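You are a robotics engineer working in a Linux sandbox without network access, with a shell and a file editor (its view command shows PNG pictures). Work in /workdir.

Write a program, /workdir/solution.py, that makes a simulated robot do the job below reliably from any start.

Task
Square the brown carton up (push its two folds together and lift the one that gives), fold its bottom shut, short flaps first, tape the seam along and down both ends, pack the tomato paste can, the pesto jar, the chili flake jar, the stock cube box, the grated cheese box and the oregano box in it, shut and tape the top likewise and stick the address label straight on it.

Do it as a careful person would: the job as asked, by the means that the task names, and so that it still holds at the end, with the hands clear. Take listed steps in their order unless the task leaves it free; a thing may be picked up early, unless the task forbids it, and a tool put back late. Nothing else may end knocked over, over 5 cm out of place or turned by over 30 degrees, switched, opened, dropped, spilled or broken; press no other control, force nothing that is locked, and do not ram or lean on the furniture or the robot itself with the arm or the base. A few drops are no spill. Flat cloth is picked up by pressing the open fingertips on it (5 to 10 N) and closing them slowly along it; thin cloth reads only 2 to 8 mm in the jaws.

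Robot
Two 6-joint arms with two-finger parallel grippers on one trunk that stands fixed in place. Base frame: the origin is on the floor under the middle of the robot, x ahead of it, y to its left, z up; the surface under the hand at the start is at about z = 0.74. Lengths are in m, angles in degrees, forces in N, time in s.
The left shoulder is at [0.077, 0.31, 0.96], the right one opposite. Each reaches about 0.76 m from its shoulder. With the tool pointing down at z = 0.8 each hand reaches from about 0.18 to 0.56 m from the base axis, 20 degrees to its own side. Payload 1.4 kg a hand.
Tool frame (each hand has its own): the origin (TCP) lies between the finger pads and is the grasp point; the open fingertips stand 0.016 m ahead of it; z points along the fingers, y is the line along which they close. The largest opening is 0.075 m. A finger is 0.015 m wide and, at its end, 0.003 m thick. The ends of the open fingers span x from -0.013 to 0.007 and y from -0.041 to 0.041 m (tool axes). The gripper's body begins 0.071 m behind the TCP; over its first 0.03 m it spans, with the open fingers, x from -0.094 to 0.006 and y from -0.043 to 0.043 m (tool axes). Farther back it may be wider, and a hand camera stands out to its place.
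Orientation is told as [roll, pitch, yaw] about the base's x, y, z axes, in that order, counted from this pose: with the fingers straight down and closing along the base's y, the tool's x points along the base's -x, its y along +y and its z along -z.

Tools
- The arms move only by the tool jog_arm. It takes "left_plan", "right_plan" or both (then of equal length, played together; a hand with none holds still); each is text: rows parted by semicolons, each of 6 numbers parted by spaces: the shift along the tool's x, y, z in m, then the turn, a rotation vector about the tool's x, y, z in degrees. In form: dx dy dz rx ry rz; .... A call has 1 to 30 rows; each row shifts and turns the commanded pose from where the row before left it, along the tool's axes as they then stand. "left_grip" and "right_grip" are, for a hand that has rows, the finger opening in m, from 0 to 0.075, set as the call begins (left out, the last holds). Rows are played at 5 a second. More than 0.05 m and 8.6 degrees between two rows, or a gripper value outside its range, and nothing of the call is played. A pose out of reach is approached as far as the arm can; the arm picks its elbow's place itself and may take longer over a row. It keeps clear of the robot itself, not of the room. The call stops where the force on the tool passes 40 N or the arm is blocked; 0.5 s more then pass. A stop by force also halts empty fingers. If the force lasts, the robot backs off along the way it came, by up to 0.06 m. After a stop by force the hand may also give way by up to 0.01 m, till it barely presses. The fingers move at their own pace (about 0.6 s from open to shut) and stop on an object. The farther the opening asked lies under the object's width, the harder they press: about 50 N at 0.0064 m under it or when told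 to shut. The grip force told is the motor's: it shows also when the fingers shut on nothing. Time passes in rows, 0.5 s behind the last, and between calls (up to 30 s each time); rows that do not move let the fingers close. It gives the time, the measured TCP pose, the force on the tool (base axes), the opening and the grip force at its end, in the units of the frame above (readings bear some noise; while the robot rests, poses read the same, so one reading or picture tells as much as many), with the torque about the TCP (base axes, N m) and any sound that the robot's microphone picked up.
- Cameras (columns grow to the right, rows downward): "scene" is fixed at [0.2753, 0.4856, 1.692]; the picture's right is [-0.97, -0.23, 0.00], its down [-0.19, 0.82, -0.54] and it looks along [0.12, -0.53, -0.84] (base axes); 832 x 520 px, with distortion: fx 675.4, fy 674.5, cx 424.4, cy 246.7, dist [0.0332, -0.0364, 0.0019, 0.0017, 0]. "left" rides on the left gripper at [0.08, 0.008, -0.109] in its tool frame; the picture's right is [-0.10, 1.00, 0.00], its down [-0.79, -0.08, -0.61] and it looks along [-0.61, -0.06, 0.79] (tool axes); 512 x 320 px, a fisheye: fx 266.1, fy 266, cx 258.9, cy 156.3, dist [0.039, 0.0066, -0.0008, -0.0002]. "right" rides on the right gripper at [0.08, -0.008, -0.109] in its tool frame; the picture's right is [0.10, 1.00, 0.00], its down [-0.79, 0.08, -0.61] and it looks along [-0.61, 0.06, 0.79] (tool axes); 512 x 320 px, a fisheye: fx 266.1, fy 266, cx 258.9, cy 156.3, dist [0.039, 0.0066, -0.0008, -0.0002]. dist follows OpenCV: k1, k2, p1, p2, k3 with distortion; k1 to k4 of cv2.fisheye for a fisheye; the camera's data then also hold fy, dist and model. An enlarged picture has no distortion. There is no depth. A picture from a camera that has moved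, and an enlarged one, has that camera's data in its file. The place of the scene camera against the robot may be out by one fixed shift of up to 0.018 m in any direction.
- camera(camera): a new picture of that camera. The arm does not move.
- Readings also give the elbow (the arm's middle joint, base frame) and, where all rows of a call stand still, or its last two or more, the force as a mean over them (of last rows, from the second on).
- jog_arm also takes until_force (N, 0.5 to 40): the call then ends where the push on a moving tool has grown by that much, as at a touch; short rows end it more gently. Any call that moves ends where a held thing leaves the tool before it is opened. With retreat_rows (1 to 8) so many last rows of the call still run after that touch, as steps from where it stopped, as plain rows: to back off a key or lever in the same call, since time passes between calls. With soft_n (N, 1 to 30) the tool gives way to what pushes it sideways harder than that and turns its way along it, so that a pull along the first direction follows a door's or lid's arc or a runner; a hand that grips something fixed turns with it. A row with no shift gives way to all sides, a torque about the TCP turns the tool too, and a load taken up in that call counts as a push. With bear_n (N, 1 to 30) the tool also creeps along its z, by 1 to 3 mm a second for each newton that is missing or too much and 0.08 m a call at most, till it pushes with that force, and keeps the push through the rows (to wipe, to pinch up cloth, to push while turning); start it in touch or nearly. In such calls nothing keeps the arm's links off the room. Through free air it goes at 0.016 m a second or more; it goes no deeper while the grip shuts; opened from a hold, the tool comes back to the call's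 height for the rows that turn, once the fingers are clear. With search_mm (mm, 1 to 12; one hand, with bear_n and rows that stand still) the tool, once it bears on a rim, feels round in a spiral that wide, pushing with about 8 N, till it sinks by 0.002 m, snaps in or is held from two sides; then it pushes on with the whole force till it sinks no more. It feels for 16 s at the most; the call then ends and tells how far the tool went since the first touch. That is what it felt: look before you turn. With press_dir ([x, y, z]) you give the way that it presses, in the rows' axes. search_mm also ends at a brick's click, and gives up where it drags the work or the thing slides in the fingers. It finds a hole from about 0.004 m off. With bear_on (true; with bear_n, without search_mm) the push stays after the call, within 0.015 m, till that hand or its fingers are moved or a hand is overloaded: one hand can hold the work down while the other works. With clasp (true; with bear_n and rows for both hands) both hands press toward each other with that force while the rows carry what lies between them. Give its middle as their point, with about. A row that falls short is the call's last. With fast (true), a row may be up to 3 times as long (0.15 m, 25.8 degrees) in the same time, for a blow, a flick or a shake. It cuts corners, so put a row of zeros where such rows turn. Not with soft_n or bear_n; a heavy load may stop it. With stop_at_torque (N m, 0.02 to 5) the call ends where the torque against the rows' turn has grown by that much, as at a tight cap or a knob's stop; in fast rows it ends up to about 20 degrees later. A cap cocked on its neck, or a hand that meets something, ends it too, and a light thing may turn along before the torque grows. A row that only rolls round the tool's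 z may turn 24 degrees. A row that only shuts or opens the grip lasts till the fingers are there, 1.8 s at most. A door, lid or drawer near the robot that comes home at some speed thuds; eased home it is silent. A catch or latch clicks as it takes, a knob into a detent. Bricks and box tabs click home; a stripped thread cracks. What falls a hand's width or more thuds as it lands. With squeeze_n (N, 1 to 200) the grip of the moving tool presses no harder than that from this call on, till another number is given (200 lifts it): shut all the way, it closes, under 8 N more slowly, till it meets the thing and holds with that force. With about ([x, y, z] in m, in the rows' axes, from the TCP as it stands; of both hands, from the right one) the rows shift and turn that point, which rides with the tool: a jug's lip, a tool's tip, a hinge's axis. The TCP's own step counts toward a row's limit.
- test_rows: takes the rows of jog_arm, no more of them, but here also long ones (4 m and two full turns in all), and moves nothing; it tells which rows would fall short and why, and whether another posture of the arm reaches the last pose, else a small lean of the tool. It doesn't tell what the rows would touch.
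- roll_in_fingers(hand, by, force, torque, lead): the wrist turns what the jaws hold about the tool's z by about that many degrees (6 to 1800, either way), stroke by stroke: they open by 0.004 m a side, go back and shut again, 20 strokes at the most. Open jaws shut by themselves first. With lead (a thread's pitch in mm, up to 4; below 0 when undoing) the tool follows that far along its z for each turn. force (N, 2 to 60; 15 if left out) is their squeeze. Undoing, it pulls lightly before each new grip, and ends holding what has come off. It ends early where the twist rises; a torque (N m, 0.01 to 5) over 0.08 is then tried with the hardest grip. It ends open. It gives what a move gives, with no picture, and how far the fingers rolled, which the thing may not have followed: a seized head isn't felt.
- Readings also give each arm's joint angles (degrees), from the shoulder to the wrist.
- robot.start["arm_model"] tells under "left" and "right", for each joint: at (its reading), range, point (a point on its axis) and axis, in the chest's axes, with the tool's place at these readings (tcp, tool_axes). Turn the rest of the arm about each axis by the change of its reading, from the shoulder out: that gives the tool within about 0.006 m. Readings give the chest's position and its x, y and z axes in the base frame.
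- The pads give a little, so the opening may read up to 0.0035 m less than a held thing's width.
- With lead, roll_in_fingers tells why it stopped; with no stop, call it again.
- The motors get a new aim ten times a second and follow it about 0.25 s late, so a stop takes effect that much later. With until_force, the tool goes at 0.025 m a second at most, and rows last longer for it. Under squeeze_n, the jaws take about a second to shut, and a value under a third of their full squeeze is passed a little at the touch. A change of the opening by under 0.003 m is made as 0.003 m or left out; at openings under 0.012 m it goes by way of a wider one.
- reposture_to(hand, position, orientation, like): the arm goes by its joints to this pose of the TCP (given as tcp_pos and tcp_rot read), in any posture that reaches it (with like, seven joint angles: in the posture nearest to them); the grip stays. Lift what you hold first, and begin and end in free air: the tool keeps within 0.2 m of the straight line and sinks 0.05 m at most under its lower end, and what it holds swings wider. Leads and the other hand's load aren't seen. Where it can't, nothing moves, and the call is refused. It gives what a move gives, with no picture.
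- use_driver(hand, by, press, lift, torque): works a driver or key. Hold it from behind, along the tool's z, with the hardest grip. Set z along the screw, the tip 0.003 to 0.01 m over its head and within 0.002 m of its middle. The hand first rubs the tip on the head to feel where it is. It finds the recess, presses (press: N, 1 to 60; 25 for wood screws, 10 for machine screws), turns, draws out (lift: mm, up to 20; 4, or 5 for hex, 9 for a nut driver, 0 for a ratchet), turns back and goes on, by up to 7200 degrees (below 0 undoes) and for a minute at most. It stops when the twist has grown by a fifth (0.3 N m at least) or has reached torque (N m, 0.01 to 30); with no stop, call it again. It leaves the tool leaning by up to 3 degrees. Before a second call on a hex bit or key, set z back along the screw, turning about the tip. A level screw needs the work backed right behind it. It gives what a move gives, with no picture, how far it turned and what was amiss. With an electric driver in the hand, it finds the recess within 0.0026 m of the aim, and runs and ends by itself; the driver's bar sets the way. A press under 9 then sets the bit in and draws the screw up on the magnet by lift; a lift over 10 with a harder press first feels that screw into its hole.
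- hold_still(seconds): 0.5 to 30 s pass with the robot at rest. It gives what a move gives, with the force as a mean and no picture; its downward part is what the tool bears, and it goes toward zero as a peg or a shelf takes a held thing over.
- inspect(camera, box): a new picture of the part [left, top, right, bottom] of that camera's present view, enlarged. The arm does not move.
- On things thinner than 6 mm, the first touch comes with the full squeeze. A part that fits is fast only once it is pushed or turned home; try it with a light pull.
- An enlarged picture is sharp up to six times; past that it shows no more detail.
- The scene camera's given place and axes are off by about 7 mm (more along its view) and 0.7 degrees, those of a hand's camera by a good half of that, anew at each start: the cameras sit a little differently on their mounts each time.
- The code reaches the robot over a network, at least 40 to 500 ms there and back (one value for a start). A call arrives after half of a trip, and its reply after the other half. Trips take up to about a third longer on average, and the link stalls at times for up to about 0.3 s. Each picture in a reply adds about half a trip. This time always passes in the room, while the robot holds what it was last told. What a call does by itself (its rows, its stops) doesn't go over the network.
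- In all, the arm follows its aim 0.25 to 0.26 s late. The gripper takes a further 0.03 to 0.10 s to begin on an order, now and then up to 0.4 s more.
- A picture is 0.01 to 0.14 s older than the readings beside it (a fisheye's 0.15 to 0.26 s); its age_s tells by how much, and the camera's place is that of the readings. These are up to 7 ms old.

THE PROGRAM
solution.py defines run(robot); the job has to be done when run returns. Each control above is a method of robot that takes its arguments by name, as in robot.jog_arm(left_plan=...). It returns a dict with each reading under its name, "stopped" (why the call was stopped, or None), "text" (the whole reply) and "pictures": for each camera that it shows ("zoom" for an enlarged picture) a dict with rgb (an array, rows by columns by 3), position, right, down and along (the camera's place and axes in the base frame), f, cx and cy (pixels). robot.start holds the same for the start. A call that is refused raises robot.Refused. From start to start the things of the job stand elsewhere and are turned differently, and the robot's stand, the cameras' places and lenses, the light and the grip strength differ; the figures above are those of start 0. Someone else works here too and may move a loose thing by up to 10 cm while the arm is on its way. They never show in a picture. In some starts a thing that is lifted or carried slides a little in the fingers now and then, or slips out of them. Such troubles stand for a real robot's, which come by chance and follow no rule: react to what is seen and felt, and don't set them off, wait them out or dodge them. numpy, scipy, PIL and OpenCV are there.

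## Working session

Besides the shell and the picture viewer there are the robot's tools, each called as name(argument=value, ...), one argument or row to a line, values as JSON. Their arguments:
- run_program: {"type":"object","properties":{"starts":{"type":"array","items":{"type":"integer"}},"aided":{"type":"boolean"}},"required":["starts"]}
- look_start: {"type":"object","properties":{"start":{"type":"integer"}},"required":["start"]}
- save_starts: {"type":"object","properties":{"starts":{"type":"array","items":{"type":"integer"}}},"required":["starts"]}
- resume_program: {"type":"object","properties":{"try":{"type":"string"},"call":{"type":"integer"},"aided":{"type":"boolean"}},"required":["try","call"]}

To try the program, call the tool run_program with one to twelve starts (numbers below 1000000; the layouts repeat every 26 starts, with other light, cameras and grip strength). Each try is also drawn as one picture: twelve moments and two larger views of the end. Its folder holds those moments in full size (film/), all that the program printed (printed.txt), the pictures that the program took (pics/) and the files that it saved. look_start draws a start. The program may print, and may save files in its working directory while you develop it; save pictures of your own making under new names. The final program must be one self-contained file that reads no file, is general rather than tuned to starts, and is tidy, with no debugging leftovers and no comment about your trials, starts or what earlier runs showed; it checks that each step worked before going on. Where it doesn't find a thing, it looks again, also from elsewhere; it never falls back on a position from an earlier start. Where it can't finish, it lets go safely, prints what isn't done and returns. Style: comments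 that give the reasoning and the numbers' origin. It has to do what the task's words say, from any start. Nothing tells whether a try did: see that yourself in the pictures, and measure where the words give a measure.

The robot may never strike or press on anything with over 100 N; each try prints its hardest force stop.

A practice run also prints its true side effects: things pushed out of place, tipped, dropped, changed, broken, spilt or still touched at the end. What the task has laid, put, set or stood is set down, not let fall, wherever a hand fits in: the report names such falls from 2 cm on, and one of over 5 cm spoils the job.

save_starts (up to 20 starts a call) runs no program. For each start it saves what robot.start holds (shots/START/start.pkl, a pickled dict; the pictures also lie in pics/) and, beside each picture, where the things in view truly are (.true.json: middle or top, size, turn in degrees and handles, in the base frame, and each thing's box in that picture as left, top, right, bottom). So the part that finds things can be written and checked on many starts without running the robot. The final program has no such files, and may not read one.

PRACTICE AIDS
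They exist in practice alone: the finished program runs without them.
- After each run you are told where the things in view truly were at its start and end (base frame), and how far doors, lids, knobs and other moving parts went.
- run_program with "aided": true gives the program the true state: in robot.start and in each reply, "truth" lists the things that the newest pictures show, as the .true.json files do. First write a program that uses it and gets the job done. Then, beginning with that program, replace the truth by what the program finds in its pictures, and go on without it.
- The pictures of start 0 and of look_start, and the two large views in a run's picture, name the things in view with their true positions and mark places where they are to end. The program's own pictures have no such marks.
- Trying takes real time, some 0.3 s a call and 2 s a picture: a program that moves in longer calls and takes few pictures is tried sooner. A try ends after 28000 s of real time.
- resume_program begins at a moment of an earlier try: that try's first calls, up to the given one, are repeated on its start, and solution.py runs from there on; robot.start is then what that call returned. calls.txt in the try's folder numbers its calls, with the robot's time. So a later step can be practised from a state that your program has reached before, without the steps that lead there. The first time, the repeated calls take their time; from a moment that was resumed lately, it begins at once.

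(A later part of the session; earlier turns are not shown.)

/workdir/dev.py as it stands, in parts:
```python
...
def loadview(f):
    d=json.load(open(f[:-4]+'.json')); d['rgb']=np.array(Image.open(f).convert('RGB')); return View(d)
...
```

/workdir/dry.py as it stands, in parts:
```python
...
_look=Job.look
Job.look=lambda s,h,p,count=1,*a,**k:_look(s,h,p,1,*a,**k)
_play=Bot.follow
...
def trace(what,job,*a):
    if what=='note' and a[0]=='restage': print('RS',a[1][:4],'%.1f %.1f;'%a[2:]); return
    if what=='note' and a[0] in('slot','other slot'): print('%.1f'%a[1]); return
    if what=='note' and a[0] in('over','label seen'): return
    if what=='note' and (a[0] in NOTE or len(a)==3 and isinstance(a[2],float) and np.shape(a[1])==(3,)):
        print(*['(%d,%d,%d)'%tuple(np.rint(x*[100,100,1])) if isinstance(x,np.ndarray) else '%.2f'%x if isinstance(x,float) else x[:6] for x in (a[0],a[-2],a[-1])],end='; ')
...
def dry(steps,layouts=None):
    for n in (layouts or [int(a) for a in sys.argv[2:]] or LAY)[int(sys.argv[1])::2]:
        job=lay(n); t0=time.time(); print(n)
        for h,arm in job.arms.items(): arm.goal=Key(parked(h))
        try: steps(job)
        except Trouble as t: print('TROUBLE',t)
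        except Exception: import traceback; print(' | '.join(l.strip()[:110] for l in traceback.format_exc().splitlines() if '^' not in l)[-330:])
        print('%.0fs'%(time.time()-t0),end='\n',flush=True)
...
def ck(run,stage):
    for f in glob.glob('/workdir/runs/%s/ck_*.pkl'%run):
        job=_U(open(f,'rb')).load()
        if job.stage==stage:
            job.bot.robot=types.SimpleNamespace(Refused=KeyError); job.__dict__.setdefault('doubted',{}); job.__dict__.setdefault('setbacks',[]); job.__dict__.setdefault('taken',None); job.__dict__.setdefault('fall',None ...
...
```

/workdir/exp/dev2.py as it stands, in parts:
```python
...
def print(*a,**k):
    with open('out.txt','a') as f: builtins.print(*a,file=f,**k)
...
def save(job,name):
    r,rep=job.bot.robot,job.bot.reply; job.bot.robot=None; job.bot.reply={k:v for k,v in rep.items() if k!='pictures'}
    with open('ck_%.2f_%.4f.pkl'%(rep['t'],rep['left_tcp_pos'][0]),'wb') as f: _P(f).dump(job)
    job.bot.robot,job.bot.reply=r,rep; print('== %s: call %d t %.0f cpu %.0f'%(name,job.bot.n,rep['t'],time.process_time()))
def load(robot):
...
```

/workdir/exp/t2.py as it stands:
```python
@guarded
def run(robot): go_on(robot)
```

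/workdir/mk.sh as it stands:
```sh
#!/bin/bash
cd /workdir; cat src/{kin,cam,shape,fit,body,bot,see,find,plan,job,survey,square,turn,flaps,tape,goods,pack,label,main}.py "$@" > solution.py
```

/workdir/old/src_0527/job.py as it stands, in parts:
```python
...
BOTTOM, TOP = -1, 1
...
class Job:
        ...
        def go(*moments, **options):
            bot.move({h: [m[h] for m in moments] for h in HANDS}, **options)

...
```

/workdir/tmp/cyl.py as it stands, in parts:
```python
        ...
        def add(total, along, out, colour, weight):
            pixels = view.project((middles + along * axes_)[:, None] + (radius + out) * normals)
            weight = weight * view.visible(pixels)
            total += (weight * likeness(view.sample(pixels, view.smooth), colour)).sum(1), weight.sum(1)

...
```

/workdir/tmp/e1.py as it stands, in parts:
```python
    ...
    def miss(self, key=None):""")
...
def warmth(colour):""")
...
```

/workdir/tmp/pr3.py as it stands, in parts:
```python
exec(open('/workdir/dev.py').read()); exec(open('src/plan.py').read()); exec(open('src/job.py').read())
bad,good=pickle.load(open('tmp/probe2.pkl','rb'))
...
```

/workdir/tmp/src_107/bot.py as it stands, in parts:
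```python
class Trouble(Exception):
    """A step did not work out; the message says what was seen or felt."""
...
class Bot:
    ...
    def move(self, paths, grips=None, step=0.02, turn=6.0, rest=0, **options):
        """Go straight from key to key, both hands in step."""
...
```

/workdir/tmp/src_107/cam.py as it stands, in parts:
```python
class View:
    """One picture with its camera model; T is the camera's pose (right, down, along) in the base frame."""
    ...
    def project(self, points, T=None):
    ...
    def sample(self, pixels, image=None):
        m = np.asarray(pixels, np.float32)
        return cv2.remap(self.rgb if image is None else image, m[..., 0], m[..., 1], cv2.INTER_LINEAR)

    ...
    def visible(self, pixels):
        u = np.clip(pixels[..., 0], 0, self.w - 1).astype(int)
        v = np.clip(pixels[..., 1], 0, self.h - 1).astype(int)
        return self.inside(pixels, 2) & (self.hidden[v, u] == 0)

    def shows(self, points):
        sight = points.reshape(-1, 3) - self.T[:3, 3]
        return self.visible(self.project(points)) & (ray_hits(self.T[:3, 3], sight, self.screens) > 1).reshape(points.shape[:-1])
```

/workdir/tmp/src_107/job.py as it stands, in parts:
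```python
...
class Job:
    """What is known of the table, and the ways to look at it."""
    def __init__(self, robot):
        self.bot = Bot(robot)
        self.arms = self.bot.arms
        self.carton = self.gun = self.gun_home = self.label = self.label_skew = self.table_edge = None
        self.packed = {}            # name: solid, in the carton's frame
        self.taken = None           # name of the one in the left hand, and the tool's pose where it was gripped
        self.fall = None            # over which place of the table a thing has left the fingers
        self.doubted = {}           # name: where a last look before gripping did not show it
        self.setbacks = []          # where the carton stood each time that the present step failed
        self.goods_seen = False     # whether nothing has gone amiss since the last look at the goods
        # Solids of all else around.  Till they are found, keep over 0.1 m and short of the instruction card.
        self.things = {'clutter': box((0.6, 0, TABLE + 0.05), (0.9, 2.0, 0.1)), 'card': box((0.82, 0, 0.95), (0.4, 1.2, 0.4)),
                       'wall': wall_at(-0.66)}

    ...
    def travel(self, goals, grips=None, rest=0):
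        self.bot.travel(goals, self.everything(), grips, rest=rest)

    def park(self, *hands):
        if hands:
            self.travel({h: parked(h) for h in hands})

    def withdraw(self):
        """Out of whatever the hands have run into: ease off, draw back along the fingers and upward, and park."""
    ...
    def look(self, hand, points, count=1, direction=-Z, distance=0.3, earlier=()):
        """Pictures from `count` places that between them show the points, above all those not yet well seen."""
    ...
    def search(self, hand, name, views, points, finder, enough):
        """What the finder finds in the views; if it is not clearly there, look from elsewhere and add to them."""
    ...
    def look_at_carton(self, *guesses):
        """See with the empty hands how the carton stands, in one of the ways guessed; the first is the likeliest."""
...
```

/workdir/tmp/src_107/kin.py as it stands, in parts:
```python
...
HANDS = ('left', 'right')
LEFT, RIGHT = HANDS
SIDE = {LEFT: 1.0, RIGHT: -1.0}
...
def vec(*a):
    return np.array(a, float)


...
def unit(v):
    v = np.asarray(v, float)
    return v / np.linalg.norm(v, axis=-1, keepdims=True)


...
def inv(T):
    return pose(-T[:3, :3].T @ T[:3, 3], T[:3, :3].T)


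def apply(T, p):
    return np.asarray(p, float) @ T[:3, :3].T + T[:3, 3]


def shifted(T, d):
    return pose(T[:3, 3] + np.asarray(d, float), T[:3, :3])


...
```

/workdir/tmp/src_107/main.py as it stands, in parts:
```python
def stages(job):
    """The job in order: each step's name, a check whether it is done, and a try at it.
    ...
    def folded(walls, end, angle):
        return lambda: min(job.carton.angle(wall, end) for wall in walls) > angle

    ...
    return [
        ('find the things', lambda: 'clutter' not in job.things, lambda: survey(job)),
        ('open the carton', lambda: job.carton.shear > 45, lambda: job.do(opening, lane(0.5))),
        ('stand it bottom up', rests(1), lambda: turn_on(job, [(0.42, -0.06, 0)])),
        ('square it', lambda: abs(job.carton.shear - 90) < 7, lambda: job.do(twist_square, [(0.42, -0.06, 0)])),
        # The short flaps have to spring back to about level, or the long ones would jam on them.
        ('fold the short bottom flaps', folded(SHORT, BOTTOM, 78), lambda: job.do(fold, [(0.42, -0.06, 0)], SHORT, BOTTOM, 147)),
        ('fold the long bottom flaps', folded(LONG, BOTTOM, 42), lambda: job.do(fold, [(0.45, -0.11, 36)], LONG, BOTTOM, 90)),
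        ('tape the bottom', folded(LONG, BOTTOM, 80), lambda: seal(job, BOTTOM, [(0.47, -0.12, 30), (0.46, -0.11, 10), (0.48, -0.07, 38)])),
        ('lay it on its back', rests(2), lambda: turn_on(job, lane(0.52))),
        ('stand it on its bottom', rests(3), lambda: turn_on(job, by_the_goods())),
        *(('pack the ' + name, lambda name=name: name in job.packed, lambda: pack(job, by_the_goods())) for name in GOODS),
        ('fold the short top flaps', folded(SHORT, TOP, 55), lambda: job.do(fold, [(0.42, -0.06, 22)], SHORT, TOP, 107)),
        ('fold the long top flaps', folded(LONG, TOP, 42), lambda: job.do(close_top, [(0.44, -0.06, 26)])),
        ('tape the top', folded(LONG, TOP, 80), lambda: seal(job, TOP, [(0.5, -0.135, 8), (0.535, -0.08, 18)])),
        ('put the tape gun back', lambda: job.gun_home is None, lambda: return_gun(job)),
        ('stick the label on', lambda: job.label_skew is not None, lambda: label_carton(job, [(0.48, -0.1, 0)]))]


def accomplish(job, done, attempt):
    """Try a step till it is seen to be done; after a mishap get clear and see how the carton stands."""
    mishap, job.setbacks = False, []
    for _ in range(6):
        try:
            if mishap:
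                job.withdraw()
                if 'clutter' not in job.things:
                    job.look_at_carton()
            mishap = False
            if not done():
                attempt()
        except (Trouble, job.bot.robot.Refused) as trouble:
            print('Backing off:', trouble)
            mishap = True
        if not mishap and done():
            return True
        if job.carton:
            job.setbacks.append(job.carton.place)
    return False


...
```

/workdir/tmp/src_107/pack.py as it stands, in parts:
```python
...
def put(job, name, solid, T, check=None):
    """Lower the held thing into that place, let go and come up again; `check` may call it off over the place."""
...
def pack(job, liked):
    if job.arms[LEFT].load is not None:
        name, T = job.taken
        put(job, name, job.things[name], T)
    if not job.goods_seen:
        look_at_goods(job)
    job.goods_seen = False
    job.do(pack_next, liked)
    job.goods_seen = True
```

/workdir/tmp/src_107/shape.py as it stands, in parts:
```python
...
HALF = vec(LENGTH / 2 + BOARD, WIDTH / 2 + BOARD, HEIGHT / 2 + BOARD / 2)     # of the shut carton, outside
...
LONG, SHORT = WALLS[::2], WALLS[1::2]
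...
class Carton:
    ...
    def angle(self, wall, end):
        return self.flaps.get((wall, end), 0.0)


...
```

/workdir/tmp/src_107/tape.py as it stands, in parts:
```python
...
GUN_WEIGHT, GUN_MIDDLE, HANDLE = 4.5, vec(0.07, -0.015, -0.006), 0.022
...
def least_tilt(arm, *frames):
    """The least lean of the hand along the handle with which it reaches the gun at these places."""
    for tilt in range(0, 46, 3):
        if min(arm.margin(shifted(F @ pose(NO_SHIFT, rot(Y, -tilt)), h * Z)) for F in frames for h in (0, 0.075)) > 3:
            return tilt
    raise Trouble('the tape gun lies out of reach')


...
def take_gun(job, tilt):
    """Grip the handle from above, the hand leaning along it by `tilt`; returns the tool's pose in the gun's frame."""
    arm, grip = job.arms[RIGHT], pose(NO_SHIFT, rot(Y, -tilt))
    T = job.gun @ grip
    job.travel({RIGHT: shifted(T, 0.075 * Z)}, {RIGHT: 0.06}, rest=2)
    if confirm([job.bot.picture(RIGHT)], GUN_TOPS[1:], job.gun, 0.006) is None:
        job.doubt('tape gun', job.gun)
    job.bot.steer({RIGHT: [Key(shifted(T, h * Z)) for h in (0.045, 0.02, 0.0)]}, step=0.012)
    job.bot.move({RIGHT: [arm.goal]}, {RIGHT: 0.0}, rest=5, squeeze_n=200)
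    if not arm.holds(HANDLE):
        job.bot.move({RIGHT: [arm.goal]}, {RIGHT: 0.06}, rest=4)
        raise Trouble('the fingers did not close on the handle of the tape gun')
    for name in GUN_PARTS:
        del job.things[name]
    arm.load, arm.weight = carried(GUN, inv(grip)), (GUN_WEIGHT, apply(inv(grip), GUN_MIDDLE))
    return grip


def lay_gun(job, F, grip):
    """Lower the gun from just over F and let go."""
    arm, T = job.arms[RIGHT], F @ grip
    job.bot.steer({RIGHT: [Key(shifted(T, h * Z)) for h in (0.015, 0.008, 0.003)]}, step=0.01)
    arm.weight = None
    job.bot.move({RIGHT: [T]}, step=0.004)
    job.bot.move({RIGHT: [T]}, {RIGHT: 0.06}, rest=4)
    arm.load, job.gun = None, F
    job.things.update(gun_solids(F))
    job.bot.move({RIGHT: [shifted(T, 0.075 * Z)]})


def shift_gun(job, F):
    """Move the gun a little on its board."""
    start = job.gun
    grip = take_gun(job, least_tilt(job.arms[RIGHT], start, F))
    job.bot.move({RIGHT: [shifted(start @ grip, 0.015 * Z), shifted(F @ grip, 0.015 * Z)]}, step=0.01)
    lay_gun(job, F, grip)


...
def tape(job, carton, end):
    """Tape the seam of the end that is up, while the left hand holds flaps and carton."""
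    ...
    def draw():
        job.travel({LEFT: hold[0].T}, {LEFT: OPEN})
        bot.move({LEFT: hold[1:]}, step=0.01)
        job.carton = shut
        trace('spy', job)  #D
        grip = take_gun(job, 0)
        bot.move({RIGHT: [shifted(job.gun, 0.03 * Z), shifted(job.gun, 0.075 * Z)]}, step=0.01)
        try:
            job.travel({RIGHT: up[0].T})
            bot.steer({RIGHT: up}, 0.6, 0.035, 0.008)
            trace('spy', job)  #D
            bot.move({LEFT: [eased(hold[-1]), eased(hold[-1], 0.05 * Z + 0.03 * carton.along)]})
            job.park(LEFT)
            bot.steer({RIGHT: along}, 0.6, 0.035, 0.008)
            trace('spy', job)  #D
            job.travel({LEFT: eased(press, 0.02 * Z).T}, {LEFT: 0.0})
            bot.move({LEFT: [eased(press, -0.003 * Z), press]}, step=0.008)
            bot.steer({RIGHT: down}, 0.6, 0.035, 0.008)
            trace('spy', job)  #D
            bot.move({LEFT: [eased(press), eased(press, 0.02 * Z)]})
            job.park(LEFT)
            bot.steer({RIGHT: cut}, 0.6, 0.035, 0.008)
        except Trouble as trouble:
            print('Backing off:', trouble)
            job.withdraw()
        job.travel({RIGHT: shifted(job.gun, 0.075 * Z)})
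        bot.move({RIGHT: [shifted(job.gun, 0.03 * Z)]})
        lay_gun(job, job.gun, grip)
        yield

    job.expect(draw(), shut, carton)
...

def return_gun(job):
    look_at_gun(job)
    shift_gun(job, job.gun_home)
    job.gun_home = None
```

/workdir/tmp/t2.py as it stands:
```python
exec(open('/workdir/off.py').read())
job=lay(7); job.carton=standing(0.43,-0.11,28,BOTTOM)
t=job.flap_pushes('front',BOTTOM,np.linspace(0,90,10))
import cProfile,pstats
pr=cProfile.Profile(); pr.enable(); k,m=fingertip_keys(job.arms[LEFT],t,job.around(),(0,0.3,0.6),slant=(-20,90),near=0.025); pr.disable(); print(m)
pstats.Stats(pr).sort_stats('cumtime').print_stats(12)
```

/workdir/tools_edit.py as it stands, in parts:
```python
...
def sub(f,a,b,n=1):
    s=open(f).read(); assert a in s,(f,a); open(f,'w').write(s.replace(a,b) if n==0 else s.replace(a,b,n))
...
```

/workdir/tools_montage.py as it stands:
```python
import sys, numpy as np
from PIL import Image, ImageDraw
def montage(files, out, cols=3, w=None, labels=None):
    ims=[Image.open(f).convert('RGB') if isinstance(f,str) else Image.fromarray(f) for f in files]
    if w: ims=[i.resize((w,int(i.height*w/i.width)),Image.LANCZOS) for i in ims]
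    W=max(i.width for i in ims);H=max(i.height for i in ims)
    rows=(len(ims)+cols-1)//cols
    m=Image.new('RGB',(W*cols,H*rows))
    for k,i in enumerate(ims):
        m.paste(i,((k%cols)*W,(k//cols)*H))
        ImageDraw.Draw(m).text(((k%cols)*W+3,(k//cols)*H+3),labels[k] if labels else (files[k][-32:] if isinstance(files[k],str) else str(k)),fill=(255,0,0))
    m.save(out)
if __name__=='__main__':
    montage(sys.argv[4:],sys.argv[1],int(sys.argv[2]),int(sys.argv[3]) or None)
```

```bash
cd /workdir && cat tools_edit.py | head -8 && sed -i "s/^sub('\([a-z]*\)'/sub('src\/\1.py'/" tmp/e1.py && python3 tmp/e1.py && grep -n "picture(" src/*.py | grep -v "picture(hand)\|picture(LEFT)\|picture(RIGHT)" | cut -c1-170; grep -n "hide(" src/*.py | cut -c1-140; cat src/turn.py
```

```text
import re
def cut(f,name):
    s=open(f).read(); i=s.index('def %s('%name); m=re.search(r'\n\n\n(?=def |[A-Z#])',s[i:])
    s=s[:i].rstrip('\n')+'\n'+(s[i+m.start()+1:] if m else ''); open(f,'w').write(s)
def sub(f,a,b,n=1):
    s=open(f).read(); assert a in s,(f,a); open(f,'w').write(s.replace(a,b) if n==0 else s.replace(a,b,n))
def add(f,t): open(f,'a').write(t)
src/bot.py:125:    def picture(self, camera):
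src/survey.py:12:    views = [bot.picture(camera) for camera in ('scene', *HANDS)]
src/bot.py:55:        self.lens.hide(carried(hand_balls(OPEN), read_pose(start, hand)))
src/bot.py:131:        view.hide(np.vstack([arm.balls(arm.tool()) for arm in self.arms.values()]))
src/cam.py:70:    def hide(self, balls):


# By the way the carton rests: how far above its middle the fingertips take it to slide it, and their squeeze.
SLIDES = {1: (-0.02, 8), 2: (-0.03, 10), 3: (0.0, 14)}


def clasp(job, carton, frames, spot, squeeze):
    """Take the end walls between the fingertips, at `spot` from the middle, and lead the carton through the poses."""
    bot, keys = job.bot, {}
    yield job.room(carton, frames[1:]) + 0.5
    held = spot @ carton.T[:3, :3]
    boxes = [carton_panels(T, carton.shear, carton.flaps) for T in frames]
    for hand in (RIGHT, LEFT):
        touches = [Touch(apply(T, held + SIDE[hand] * HALF[0] * X), -SIDE[hand] * T[:3, 0], -SIDE[hand] * squeeze * T[:3, 0],
                         panels, T[:3, :3] @ frames[0][:3, :3].T) for T, panels in zip(frames, boxes)]
        # Fingers that point straight at a wall skid off it; slanted by 42 degrees or more they hold.
        keys[hand], merit = fingertip_keys(job.arms[hand], touches, job.around(), (0.0, 0.3, 0.6), slant=(42, 90))
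        yield merit
    yield
    out = {h: SIDE[h] * carton.along for h in HANDS}
    job.travel({h: eased(keys[h][0], 0.016 * out[h]).T for h in HANDS}, {h: 0.0 for h in HANDS})
    # The walls lean by some millimetres, so close in till the two tips together lag behind their aims.
    for depth in np.arange(0.0, 0.025, 0.005):
        bot.move({h: [eased(keys[h][0], -depth * out[h])] for h in HANDS}, step=0.005)
        felt = {h: job.arms[h].miss(keys[h][0]) @ out[h] for h in HANDS}
        if sum(felt.values()) + 2 * depth > 0.007:
            break
    else:
        raise Trouble('the fingertips met no carton')
    trace('note', job, 'felt', felt)  #D
    keys = {h: [Key(shifted(k.T, felt[h] * SIDE[h] * T[:3, 0]), k.force, k.at) for k, T in zip(keys[h], frames)] for h in HANDS}
    bot.move({h: keys[h][:1] for h in HANDS})
    for i in range(1, len(frames), 4):
        bot.move({h: keys[h][i:i + 4] for h in HANDS}, step=0.012, turn=4)
        trace('spy', job)  #D
        tips = [apply(job.arms[h].tool(), keys[h][0].at) for h in HANDS]
        if np.linalg.norm(tips[0] - tips[1]) < LENGTH - 0.03:
            raise Trouble('the carton has slipped from the fingertips')
    bot.move({h: [eased(keys[h][-1]), eased(keys[h][-1], 0.016 * SIDE[h] * frames[-1][:3, 0])] for h in HANDS}, step=0.008)


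def flap_grip(panels, hand, end, slant, aside):
    """A key that pinches a short flap `aside` from the middle of its edge, the fingers slanted within its plane."""
    F = panels[3 * WALLS.index(hand) + (3 + end) // 2][0]
    normal = -SIDE[hand] * end * F[:3, 1]
    return key_at(apply(F, (SIDE[hand] * aside, 0, FLAP / 2 - 0.019)), rot(normal, -slant) @ axes(-F[:3, 2], y=normal), TIP)


def drawn_back(key):
    return eased(key, -0.036 * key.T[:3, 2])


def pinch_keys(job, hand, end, moments):
    """The best pinch to keep while the panels go through these moments: its merit and its keys."""
    arm, best = job.arms[hand], (-9.0, None)
    grips = list(itertools.product(range(-30, 49, 6), (-0.045, -0.02, 0.02, 0.045)))
    for grip in sorted(grips, key=lambda grip: -arm.margin(flap_grip(moments[2], hand, end, *grip))):
        keys = [flap_grip(panels, hand, end, *grip) for panels in moments]
        probes = list(zip([drawn_back(keys[0]), drawn_back(keys[-1])] + keys[::2], [moments[0], moments[-1]] + moments[::2]))
        merit = 1.0
        for key, panels in probes:
            merit = min(merit, arm.margin(key) / 13)
            if merit > best[0]:
                merit = min(merit, clearance(arm.balls(key.T, 0.03), panels + job.around()) / 0.008)
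            if merit <= best[0]:
                break
        best = max(best, (merit, keys), key=first)
        if merit == 1:
            break
    return best


def by_flaps(job, carton, goal):
    """Carry the empty carton by its open short flaps, tipping it if the goal says so, and twist it square.

    Squeezed from outside, a carton with its bottom open would fold up.  The wrists cannot follow a quarter
    turn, so it goes in three stages, between which it rests on an edge and the hands take a new hold in turn.
    One hand is enough for a stage that the other cannot reach.
    """
    bot, tilt = job.bot, 90 * (goal.turns - carton.turns)
    end, stages = BOTTOM if carton.turns < 2 else TOP, []

    def state(share, lift):
        there = carton.at(carton.place + share * (goal.place - carton.place))
        T = turned(there.T, there.along, share * tilt, there.middle)
        # Twisted to 93 degrees, the walls spring back to square.
        shear = carton.shear + share * (93 - carton.shear) * carton.limp
        lowest = min(apply(F, half * CORNERS)[:, 2].min() for F, half in carton_panels(T, shear, carton.flaps))
        T = shifted(T, (TABLE + lift - lowest) * Z)
        return T, carton_panels(T, shear, carton.flaps)

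    for low, high in ((0, 1 / 3), (1 / 3, 2 / 3), (2 / 3, 1)) if tilt else ((0, 1),):
        frames, moments = map(list, zip(*(state(low + (high - low) * share, lift) for share, lift
                                          in ((0, 0), (0.1, 0.014), (0.5, 0.014), (0.97, 0.014), (1, 0)))))
        yield job.room(carton, frames[1:]) + 0.5
        pinches = {hand: pinch_keys(job, hand, end, moments) for hand in HANDS}
        merits = sorted(merit for merit, _ in pinches.values())
        yield merits[0] if high == 1 else merits[1]
        enough = merits[0] if high == 1 else min(merits[1], 0.8)
        stages.append(({hand: keys for hand, (merit, keys) in pinches.items() if merit >= enough}, moments[0]))
    yield

    def let_go(hands):
        bot.move({h: [job.arms[h].goal] for h in hands}, {h: 0.03 for h in hands}, rest=3)
        bot.move({h: [drawn_back(job.arms[h].goal)] for h in hands}, step=0.012)

    holding = []
    for keys, panels in stages:
        for hand in sorted(HANDS, key=lambda h: (h not in keys, h in holding)):
            if hand in holding:
                let_go([hand])
            if hand not in keys:
                bot.travel({hand: parked(hand)}, job.around() + panels)
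                continue
            bot.travel({hand: drawn_back(keys[hand][0]).T}, job.around() + panels, {hand: 0.03})
            bot.move({hand: keys[hand][:1]}, step=0.01)
            bot.move({hand: keys[hand][:1]}, {hand: 0.0}, rest=4)
            trace('note', job, 'pinch', hand, 1000 * job.arms[hand].gap, 1000 * job.arms[hand].miss())  #D
        holding = list(keys)
        bot.move({h: keys[h][1:] for h in holding}, step=0.012, turn=4)
        trace('spy', job)  #D
    let_go(holding)


def first_hold(job, carton):
    """Merit of beginning to tip a lying carton by its flaps."""
    return rate(itertools.islice(by_flaps(job, carton, carton.at(carton.place, 1)), 2))


def slide(job, carton, goal):
    if carton.shear < 45:
        return drag(job, carton, goal)
    if carton.limp:
        return by_flaps(job, carton, goal)
    height, squeeze = SLIDES[carton.turns]
    return clasp(job, carton, [blend(carton.T, goal.T, s) for s in np.linspace(0, 1, 6)], height * Z, squeeze)


def tumble(job, carton, goal):
    """Tip the carton a quarter turn away from the robot.

    The tips take it behind its middle.  As they rise, its weight turns it between them with its far lower
    edge trailing on the table; that edge swings through under the tips, and as they sink again it takes
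    the carton the rest of the way.
    """
    T, u, ahead = carton.T, carton.along, carton.across
    edge = vec(*carton.place[:2], TABLE) + ahead * ((carton.corners - carton.middle) @ ahead).max()
    spot = 0.005 * Z - 0.052 * ahead
    held, lever = spot @ T[:3, :3], edge - carton.middle - spot
    over = math.degrees(math.atan2(lever @ ahead, -lever[2]))

    def tipped(tilt, share=1.0):
        return turned(turned(T, u, tilt, edge), Z, share * (goal.place[2] - carton.place[2]), edge)

    def landing(tilt):
        return shifted(tipped(tilt), (goal.middle - tipped(90)[:3, 3]) * (1, 1, 0))

    yield (apply(landing(90) @ inv(T), [edge + s * u for s in (-HALF[0], HALF[0])])[:, 0].min() - job.table_edge) / 0.01
    swung = min(90.0, over + 27)
    way = (apply(landing(swung), held) - carton.middle - spot) * (1, 1, 0)
    frames = []
    for tilt in np.linspace(0, over, 9):
        share = np.clip((tilt - 5) / (over - 5), 0, 1)
        F = tipped(tilt, share)
        frames.append(shifted(F, (carton.middle + spot - apply(F, held)) * (1, 1, 0) + share * (way + 0.007 * Z)))
    frames.append(shifted(landing(swung), apply(frames[-1], held) - apply(landing(swung), held)))
    frames += [landing(tilt) for tilt in np.linspace(swung, 90, 1 + int((95 - swung) / 6))]
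    yield from clasp(job, carton, frames + [shifted(frames[-1], -0.002 * Z)], spot, 14)


def tip_over(job, carton, liked):
    """Turn the carton a quarter turn away from the robot and set it down near one of the liked places."""
    if carton.turns == 1:
        # Its trailing edge lets a tumbling carton be steered only so far.
        liked = [np.r_[place[0], carton.place[1:] + np.clip(place[1:] - carton.place[1:], (-0.05, -12), (0.05, 12))] for place in liked]
    way = tumble if carton.turns == 1 else by_flaps
    if way is by_flaps:
        yield first_hold(job, carton)
    merit, goal, step = best_of(((goal, way(job, carton, goal)) for goal in job.places(liked, 1)), 6)
    yield merit
    yield
    trace('note', job, 'tumble', carton.place, goal.place, merit)  #D
    job.expect(step, goal, carton.at((carton.place + goal.place) / 2), carton)


def turn_on(job, liked):
    starts = [(0.44, -0.08, 0)] if job.carton.turns == 1 else [(0.51, job.carton.place[1], 0)]
    job.do(tip_over, starts, np.array(liked, float))


def twist_square(job, carton):
    step = by_flaps(job, carton, carton)
    yield rate(step)
    yield
    job.expect(step, carton.sheared(90.0), carton)
```

```bash
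cd /workdir && cat runs/10[027]_*/out.txt | grep -o "pinch [a-z]* [-0-9.e]*" | awk '{printf "%.1f\n",$3}' | sort -n | uniq -c | tr '\n' ';'; echo; cat > tmp/w1.py <<'E'
import sys; sys.path.insert(0,'/workdir')
from dev import *
rows=[];seen=set()
for d in sorted(glob.glob('runs/1*_start*')+glob.glob('runs/09*_start*')):
    s=int(d.split('start')[1])
    if s in seen or not os.path.exists(d+'/pics/004_left.png'): continue
    seen.add(s)
    rows.append([s]+[x for f in ('000_left','004_left','000_right','005_right','000_scene','003_scene') for x in np.log(white_balance(loadview(d+'/pics/'+f+'.png')))[[0,2]]])
rows=np.array(rows); np.set_printoptions(precision=3)
print(rows[:,1:].mean(0),rows[:,1:].std(0),rows[rows[:,0]==82],sep='\n'); D=rows[:,[1,2,5,6,9,10]]-rows[:,[3,4,7,8,11,12]]; print(D.mean(0),np.abs(D).max(0))
E
python3 tmp/w1.py
```

```text
      2 2.3;     28 2.4;     35 2.5;     92 2.6;     89 2.7;     13 2.8;
[-0.006 -0.012 -0.005 -0.018 -0.009  0.006  0.003  0.002  0.009 -0.006  0.011 -0.009]
[0.03  0.031 0.03  0.032 0.031 0.033 0.032 0.032 0.05  0.041 0.052 0.044]
[[82.     0.012 -0.019  0.011 -0.019  0.098 -0.062  0.127 -0.073  0.027  0.005  0.035 -0.   ]]
[-0.001  0.005 -0.012  0.003 -0.002  0.004] [0.01  0.036 0.041 0.039 0.052 0.108]
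```

```bash
cd /workdir && cat src/label.py; grep -h "label seen\|Backing off.*label" runs/10[027]_*/out.txt | cut -c1-120 | awk 'NR%3==0' | head -12
```

```text
LABEL_LENGTH, LABEL_WIDTH, LABEL_HEIGHT = 0.114, 0.076, TABLE + 0.075
BITE = 0.012                        # of the 0.02 that overhang the feeder's bar
# The pinched edge's way along and over the label: in to it and, peeling, up and back.
TO_LABEL, PEEL = ((-0.035, 0.015), (-0.025, 0), (-0.02, 0), (-0.008, 0), (0, 0)), ((-0.002, 0.02), (-0.012, 0.035), (-0.03, 0.06), (-0.05, 0.1))
# The label is stiff, and shutting jaws tilt its end to their own slant: so they shut by steps as they rise with it.
PINCH, PINCH_GAPS = ((0.001, 0.004), (0.002, 0.009), (0.003, 0.012)), (0.013, 0.007, 0.0)
# Likewise over its place on the carton.  It hangs from the fingers, and its far end takes hold at 0.075.
LAYING = ((0.035, 0.11), (0.035, 0.095), (0.035, 0.085), (0.034, 0.075), (0.026, 0.06), (0.017, 0.045), (0.01, 0.03), (0.006, 0.018))
AWAY = ((-0.01, 0.02), (-0.03, 0.03), (-0.04, 0.06))


def pinches(edge, way, pitch, twist):
    """Keys with the label between the fingertips; `edge` is the middle of its near edge, x along it."""
    R = edge[:3, :3] @ rot(Y, pitch) @ rot(Z, -twist) @ np.column_stack([Y, Z, X])
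    return [key_at(apply(edge, (x + BITE, 0, z)), R, TIP) for x, z in way]


def label_place(carton):
    """As on the instruction card: lengthwise in the middle of the near long flap."""
    return pose(carton.middle + (HALF[2] + 0.001) * Z - LABEL_LENGTH / 2 * carton.along - 0.042 * carton.across, rot(Z, carton.place[2] + 90))


def label_near(views, edge, reach, angles=(0,)):
    """Score and pose of the label, looked for round the one with that edge."""
    middle = apply(edge, (LABEL_LENGTH / 2, 0, 0))
    return find(views, [part(0, 0, middle[2], LABEL_LENGTH, LABEL_WIDTH, WHITE)], middle[:2] - reach, middle[:2] + reach, yaw_of(edge) + np.array(angles))


def peel_label(job, pitch, twist):
    bot, taking = job.bot, pinches(job.label, TO_LABEL, pitch, twist)
    job.travel({RIGHT: taking[0].T}, {RIGHT: 0.022}, rest=2)
    bot.steer({RIGHT: taking[1:]}, step=0.01)
    trim = apply(job.arms[RIGHT].goal.T, TIP) - apply(taking[-1].T, TIP)
    for key, gap in zip(pinches(shifted(job.label, trim), PINCH, pitch, twist), PINCH_GAPS):
        bot.move({RIGHT: [key]})
        bot.close(RIGHT, gap)
    job.arms[RIGHT].load = np.zeros((0, 4))
    bot.move({RIGHT: pinches(job.label, PEEL, pitch, twist)}, step=0.006)


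def stick_label(job, carton):
    """The right hand peels the label off and lays it; the left pins it down and then presses it on all along."""
    bot, left, right, place = job.bot, job.arms[LEFT], job.arms[RIGHT], label_place(carton)

    def ease(keys, gap, solids):
        return min(min(right.margin(key) / 10, clearance(arm_balls(RIGHT, key.T, gap), solids) / 0.005, 1) for key in keys)

    def stance(pitch, twist):
        return min(ease(pinches(job.label, TO_LABEL[::4] + PEEL[-1:], pitch, twist), 0.022, job.around('label', 'feeder') + carton.panels),
                   ease(pinches(place, LAYING[::7] + AWAY[1:], 35, twist), 0.012, job.around() + carton.panels)) - abs(twist) / 200

    merit, pitch, twist = max(((stance(*option), *option) for option in itertools.product((32, 38, 26), (0, 10, 20, 30, -10, -20))), key=first)
    yield merit
    laying = pinches(place, LAYING, 35, twist)
    touches = [Touch(apply(place, (x, 0, 0)), -Z, -7 * Z, carton.panels) for x in (0.07, 0.05, 0.025, 0.008, 0.1)]
    touches[0].avoid = arm_balls(RIGHT, laying[-1].T, 0.012)
    (pin, *dabs), merit = fingertip_keys(left, touches, job.around())
    yield merit
    yield
    trace('note', job, 'label', pitch, twist)  #D
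    job.park(LEFT)
    if right.load is None:
        peel_label(job, pitch, twist)
    right.load = np.array([(*apply(inv(right.goal.T), apply(right.goal.T, (0, 0, 0.035)) - drop * Z), 0.03) for drop in (0, 0.04)])
    job.travel({RIGHT: laying[0].T}, rest=2)
    right.load = right.load[:0]
    bot.steer({RIGHT: laying[1:]}, step=0.01)
    bot.travel({LEFT: eased(pin, 0.03 * Z).T}, job.everything(), {LEFT: 0.0})
    bot.move({LEFT: [eased(pin, -0.002 * Z), pin]}, step=0.008)
    right.load = None
    bot.move({RIGHT: [right.goal]}, {RIGHT: 0.012}, rest=3)
    bot.move({RIGHT: pinches(place, AWAY, 35, twist)}, step=0.005)
    job.park(RIGHT)
    for dab in dabs:
        bot.move({LEFT: [eased(left.goal), eased(left.goal, 0.015 * Z), eased(dab, 0.015 * Z), eased(dab, -0.002 * Z), dab]}, step=0.008)
    bot.move({LEFT: [eased(left.goal), eased(left.goal, 0.04 * Z)]})
    job.park(LEFT)
def label_carton(job, liked):
    """Stick the label on, unless an earlier try has left it there, and see how straight it lies."""
    def on_carton():
        place = label_place(job.carton)
        views = job.look(RIGHT, apply(place, [(x, y, 0) for x in (0, 0.114) for y in (-0.04, 0.04)]), 2, distance=0.26)
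        score, T = label_near(views, place, 0.05, range(-30, 31, 2))
        trace('note', job, 'label seen', score, wrap(yaw_of(T) - yaw_of(place), 180))  #D
        job.label_skew = abs(wrap(yaw_of(T) - yaw_of(place), 180)) if score > 0.3 else None

    if job.arms[RIGHT].load is None:
        points = apply(job.label, [(x, y, 0) for x in (0, 0.057, 0.114) for y in (-0.05, 0.05)])
        try:
            find_label(job, job.look(RIGHT, points, 2, distance=0.26), points[:, :2].mean(0) - 0.13, points[:, :2].mean(0) + 0.13)
        except Trouble:
            return on_carton()
    job.do(stick_label, liked)
    job.look_at_carton()
    on_carton()
780 label seen 0.8331849 0
723 label seen 0.8807386 0
708 label seen 0.8695241 0
625 label seen 0.78713864 0
804 label seen 0.7609617 0
671 label seen 0.8220759 0
661 label seen 0.7604514 2
```

```bash
cd /workdir && cat > tmp/w3.py <<'E'
exec(open("/workdir/dry.py").read())
import re
from PIL import Image
def kept(d,n):
    f=glob.glob(d+'/views_%04d_carton.pkl'%n)[0]; vs,T=pickle.load(open(f,'rb')); out=[]
    for a in vs:
        V=View.__new__(View); V.__dict__.update(a); V.screens=[]; V.smooth=cv2.GaussianBlur(V.rgb.astype(np.float32),(0,0),0.7); out.append(V)
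    return out
def unrolled(views,C):
    s,w=np.meshgrid(np.arange(-0.225,0.225,0.0015),np.arange(-0.06,0.06,0.0015))
    over=np.maximum(np.abs(s)-HALF[0],0); P=C.middle+np.clip(s,-HALF[0],HALF[0])[...,None]*C.along+w[...,None]*C.across+(HALF[2]-over)[...,None]*Z
    N=np.where(over[...,None]>0,np.sign(s)[...,None]*C.along,Z); best=np.zeros(s.shape); im=np.zeros(s.shape+(3,))
    for V in views:
        f=(unit(V.T[:3,3]-P)*N).sum(-1)*V.visible(V.project(P)); c=V.sample(V.project(P)); m=f>best; im[m]=c[m]; best[m]=f[m]
    return im.astype(np.uint8)
ims=[]
for d in sorted(glob.glob('/workdir/runs/107_start*')):
    txt=open(d+'/out.txt').read(); row=[]
    for st in (6,17):
        m=re.search(r'== %d .*call (\d+)'%st,txt)
        row.append(unrolled(kept(d,int(m.group(1))),ck(d[14:],st+1).carton) if m else np.zeros_like(row[0]))
    ims.append(np.hstack(row))
S=np.hstack([np.vstack(ims[:5]),np.vstack(ims[5:])]); Image.fromarray(S).save('/workdir/tmp/m.png')
E
python3 tmp/w3.py
```

```text
(no output)
```

View /workdir/tmp/m.png

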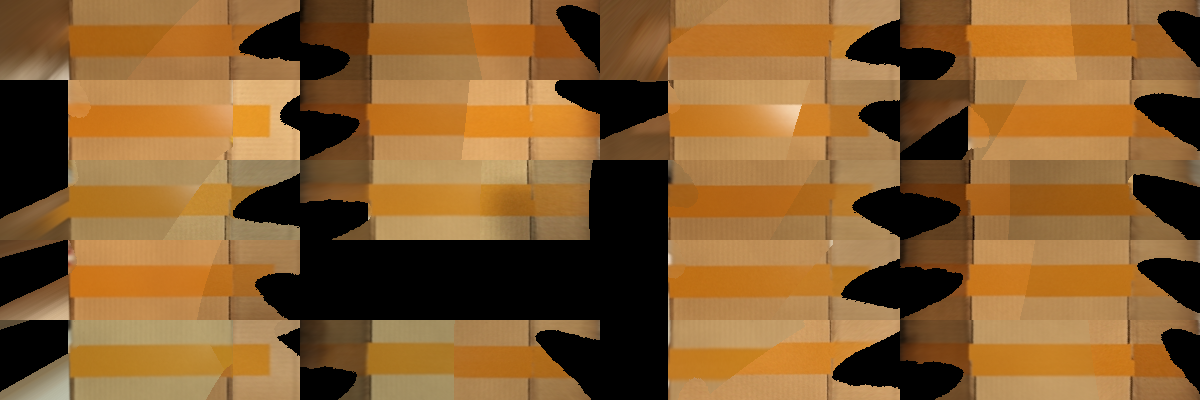

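```bash
cd /workdir && cat > tmp/e2.py <<'E'
import sys; sys.path.insert(0,'/workdir')
from tools_edit import *
f='src/tape.py'
sub(f,'''    """Grip the handle from above, the hand leaning along it by `tilt`; returns the tool's pose in the gun's frame."""''','''    """Grip the handle from above, the hand leaning along it by `tilt`."""''')
sub(f,'''(GUN_WEIGHT, apply(inv(grip), GUN_MIDDLE))
    return grip
''','''(GUN_WEIGHT, apply(inv(grip), GUN_MIDDLE))
    job.gun_grip = grip
''')
sub(f,'''def lay_gun(job, F, grip):
    """Lower the gun from just over F and let go."""
    arm, T = job.arms[RIGHT], F @ grip
''','''def lay_gun(job, F):
    """Lower the gun from just over F and let go."""
    arm, T = job.arms[RIGHT], F @ job.gun_grip
''')
sub(f,'''def shift_gun(job, F):
    """Move the gun a little on its board."""
    start = job.gun
    grip = take_gun(job, least_tilt(job.arms[RIGHT], start, F))
    job.bot.move({RIGHT: [shifted(start @ grip, 0.015 * Z), shifted(F @ grip, 0.015 * Z)]}, step=0.01)
    lay_gun(job, F, grip)
''','''def lay_gun_back(job):
    T = job.gun @ job.gun_grip
    job.travel({RIGHT: shifted(T, 0.075 * Z)})
    job.bot.move({RIGHT: [shifted(T, 0.03 * Z)]})
    lay_gun(job, job.gun)


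def shift_gun(job, F):
    """Move the gun a little on its board."""
    take_gun(job, least_tilt(job.arms[RIGHT], job.gun, F))
    job.bot.move({RIGHT: [shifted(place @ job.gun_grip, 0.015 * Z) for place in (job.gun, F)]}, step=0.01)
    lay_gun(job, F)
''')
sub(f,"        grip = take_gun(job, 0)\n","        take_gun(job, 0)\n")
sub(f,'''        job.travel({RIGHT: shifted(job.gun, 0.075 * Z)})
        bot.move({RIGHT: [shifted(job.gun, 0.03 * Z)]})
        lay_gun(job, job.gun, grip)
        yield
''','''        lay_gun_back(job)
        yield
''')
sub(f,'''def return_gun(job):''','''def is_sealed(job, end):
    """Whether the flaps stay down and neither end wall is seen to be bare where the tape should be."""
    carton = job.carton
    if min(carton.angle(wall, end) for wall in LONG) < 80:
        return False
    for hand in HANDS:
        out, views, contrasts = SIDE[hand] * carton.along, [], [0.0]
        # Rows of points down the wall: two on the tape, which is 0.048 wide, between two beside it.
        points = np.array([[carton.middle + (HALF[0] + 0.002) * out + (HALF[2] - down) * Z + aside * carton.across
                            for aside in (-0.045, -0.008, 0.008, 0.045)] for down in np.arange(0.012, 0.04, 0.004)])
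        # In warmth the tape lies about 0.8 over the card.
        while len(views) < 3 and max(contrasts) < 0.3:
            views += job.look(hand, points.reshape(-1, 3), 1, -out - 0.7 * Z, 0.27, views)
            rows = warmth(views[-1].sample(views[-1].project(points), views[-1].smooth))[views[-1].shows(points).all(1)]
            contrasts += [np.median(rows @ vec(-0.5, 0.5, 0.5, -0.5))] if len(rows) > 2 else []
        trace('note', job, 'tape end', len(views), contrasts[1:])  #D
        job.park(hand)
        if contrasts[1:] and max(contrasts) < 0.3:
            return False
    return True


def return_gun(job):''')
f='src/job.py'
sub(f,"        self.packed = {} ","        self.gun_grip = None        # the tool's pose in the gun's frame\n        self.packed = {} ")
f='src/pack.py'
sub(f,'''    if job.arms[LEFT].load is not None:
        name, T = job.taken
        put(job, name, job.things[name], T)
    if not job.goods_seen:''','''    if not job.goods_seen:''')
f='src/turn.py'
sub(f,'''1000 * job.arms[hand].miss())  #D
        holding = list(keys)''','''1000 * job.arms[hand].miss())  #D
            # The card reads 2.3 to 2.8 mm in the jaws.
            if job.arms[hand].gap < 0.0012:
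                raise Trouble('the fingers have missed the flap')
        holding = list(keys)''')
f='src/main.py'
sub(f,"folded(LONG, BOTTOM, 80), lambda: seal","lambda: is_sealed(job, BOTTOM), lambda: seal")
sub(f,"folded(LONG, TOP, 80), lambda: seal","lambda: is_sealed(job, TOP), lambda: seal")
s=open(f).read(); s=s[:s.index('def accomplish')]+'''def empty_hands(job):
    """Put what a hand still carries back where it was taken."""
    if job.arms[LEFT].weight:
        name, T = job.taken
        put(job, name, job.things[name], T)
    if job.arms[RIGHT].weight:
        lay_gun_back(job)


def tried(job, action):
    """The action's result, or None after a mishap.  A ValueError comes from a fit that had nothing to go on."""
    try:
        return bool(action())
    except (Trouble, job.bot.robot.Refused, ValueError) as trouble:
        print('Backing off:', trouble)
        if isinstance(trouble, ValueError): print('FAILED', traceback.format_exc()[-400:])  #D
        return None


def accomplish(job, done, attempt):
    """Try a step till it is seen to be done; after a mishap get clear and see how the carton stands."""
    def one_try():
        if outcome is None:
            job.withdraw()
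            if 'clutter' not in job.things:
                job.look_at_carton()
            empty_hands(job)
        if done():
            return True
        attempt()
        return done()

    outcome, job.setbacks = False, []
    for _ in range(7):
        outcome = tried(job, one_try)
        if outcome:
            return True
        if job.carton:
            job.setbacks.append(job.carton.place)
    return False


def run(robot):
    job = Job(robot)
    todo = stages(job)
    while todo and accomplish(job, *todo[0][1:]):
        del todo[0]
    if todo:
        tried(job, job.withdraw)
        tried(job, lambda: empty_hands(job))
    tried(job, lambda: job.park(*HANDS))
    if todo:
        print('Not done:', ', '.join(name for name, _, _ in todo))
    else:
        print('All done; the label lies %.0f degrees off straight.' % job.label_skew)
'''
open(f,'w').write(s)
sub('dry.py',"Job.look=lambda","is_sealed=lambda job,end:min(job.carton.angle(w,end) for w in LONG)>80\nJob.look=lambda")
E
python3 tmp/e2.py && cat tmp/p3.py && cat par2.sh && head -30 off.py | cut -c1-200
```

```text
exec(open('/workdir/dry.py').read())
for run in ['100_start60','100_start65','100_start66','096_start57','096_start59','100_start62'][int(sys.argv[1])::2]:
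    t=time.time(); print('\n',run); through(ck(run,9),9,14); print('%.0fs'%(time.time()-t))
#!/bin/bash
export OMP_NUM_THREADS=1; cd /workdir; f=$1; shift
python3 $f 0 "$@" > tmp/a.txt 2>&1 & python3 $f 1 "$@" > tmp/b.txt 2>&1; wait; cat tmp/a.txt tmp/b.txt | sort -n -s -k1,1
# offline header: solution.py's names + lay(n) -> Job with true things, no robot
import os,sys,pickle,builtins,json,glob,time
os.makedirs('/workdir/tmp/dry',exist_ok=True); os.chdir('/workdir/tmp/dry')
for _f in 'kin cam shape fit body bot see find plan job survey square turn flaps tape goods pack label main'.split(): exec(compile(open(f'/workdir/src/{_f}.py').read(),f'/workdir/src/{_f}.py','exec'))
def trace(*a): pass
np.set_printoptions(precision=3,suppress=True,linewidth=170)
LAY=[n for n in range(25) if n!=23]
EDGE={0:25,1:30,2:30,3:30,4:30,5:25,6:25,8:30,9:25,10:25,11:30,12:25,13:25,15:30,16:30,17:35,18:25,19:35,20:25,21:25,22:35}
def layout_truth(n):
    if n==7: return pickle.load(open('/workdir/runs/033_start7/ck_survey.pkl','rb'))[1]['truth']
    return json.load(open(glob.glob('/workdir/runs/07[89]_start%d/truth.json'%n)[0]))
def lay(n,empty=False):
    class R: start=pickle.load(open(f'/workdir/shots/{n}/start.pkl','rb'))
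    job=Job(R); T=job.T=layout_truth(n); job.things={}; g=T['goods board']['centre']
    job.table_edge=EDGE.get(n,5*round((g[0]-0.205)*20))/100
    for k,name in (('goods board','goods board'),('packing board','gun board'),('label feeder','feeder')):
        if k in T: t=T[k]; job.things[name]=box(t['centre'],t['size'],t['yaw'])
    for k in GOODS: job.things[k]=pose(T[k]['centre'],rot(Z,T[k]['yaw'])),half_of(k)
    t=T['red tape gun']; job.gun=pose(vec(*t['centre'])+rot(Z,t['yaw']-90)@vec(0.0164,-0.049,-0.006),rot(Z,t['yaw']-180)@DOWN); job.things.update(gun_solids(job.gun))
    t=T['address label']; job.label=pose(t['centre'],rot(Z,t['yaw']+90))@pose((-0.057,0,0)); job.things['label']=job.label@pose((0.015,0,0)),vec(0.015,0.038,0.002)
    c=T.get('carton leaflet',dict(centre=[job.table_edge+0.575,g[1]-0.3],yaw=-90))
    job.things['card']=(pose([*c['centre'][:2],TABLE],rot(Z,c['yaw']+90))@pose([-0.096,0,0],rot(Y,25))@pose([0.02,0,0.15]),vec(0.02,0.22,0.15))
    c=T['brown carton']; job.carton=Carton(vec(*c['centre'][:2],c['yaw']+90)-0.085*rot(Z,c['yaw']+90)[:,1])
    g=job.things['gun board']; job.things['wall']=wall_at(min(-0.66,apply(g[0],g[1]*CORNERS)[:,1].min()-0.05))
    if empty: job.things={'card':box((1.2,0,0.9),(0.1,0.1,0.1))}; job.table_edge=0.2
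    return job
def plot(job,cartons=(),label='',S=400):
    im=np.full((int(0.75*S),int(1.3*S),3),255,np.uint8)
    px=lambda p:np.rint(np.column_stack([(0.55-p[:,1])*S,(0.87-p[:,0])*S])).astype(np.int32)
    for v in np.arange(-0.7,0.6,0.1): cv2.line(im,*map(tuple,px(vec([0,v,0],[1,v,0]))),(235,235,235) if abs(v)>0.01 else (180,180,180))
```

```bash
cd /workdir && ./mk.sh exp/dev2.py exp/t2.py && python3 -m pyflakes solution.py 2>&1 | head -20; python3 -c "import ast;ast.parse(open('solution.py').read())"
```

```text
python3.13: No module named pyflakes
```

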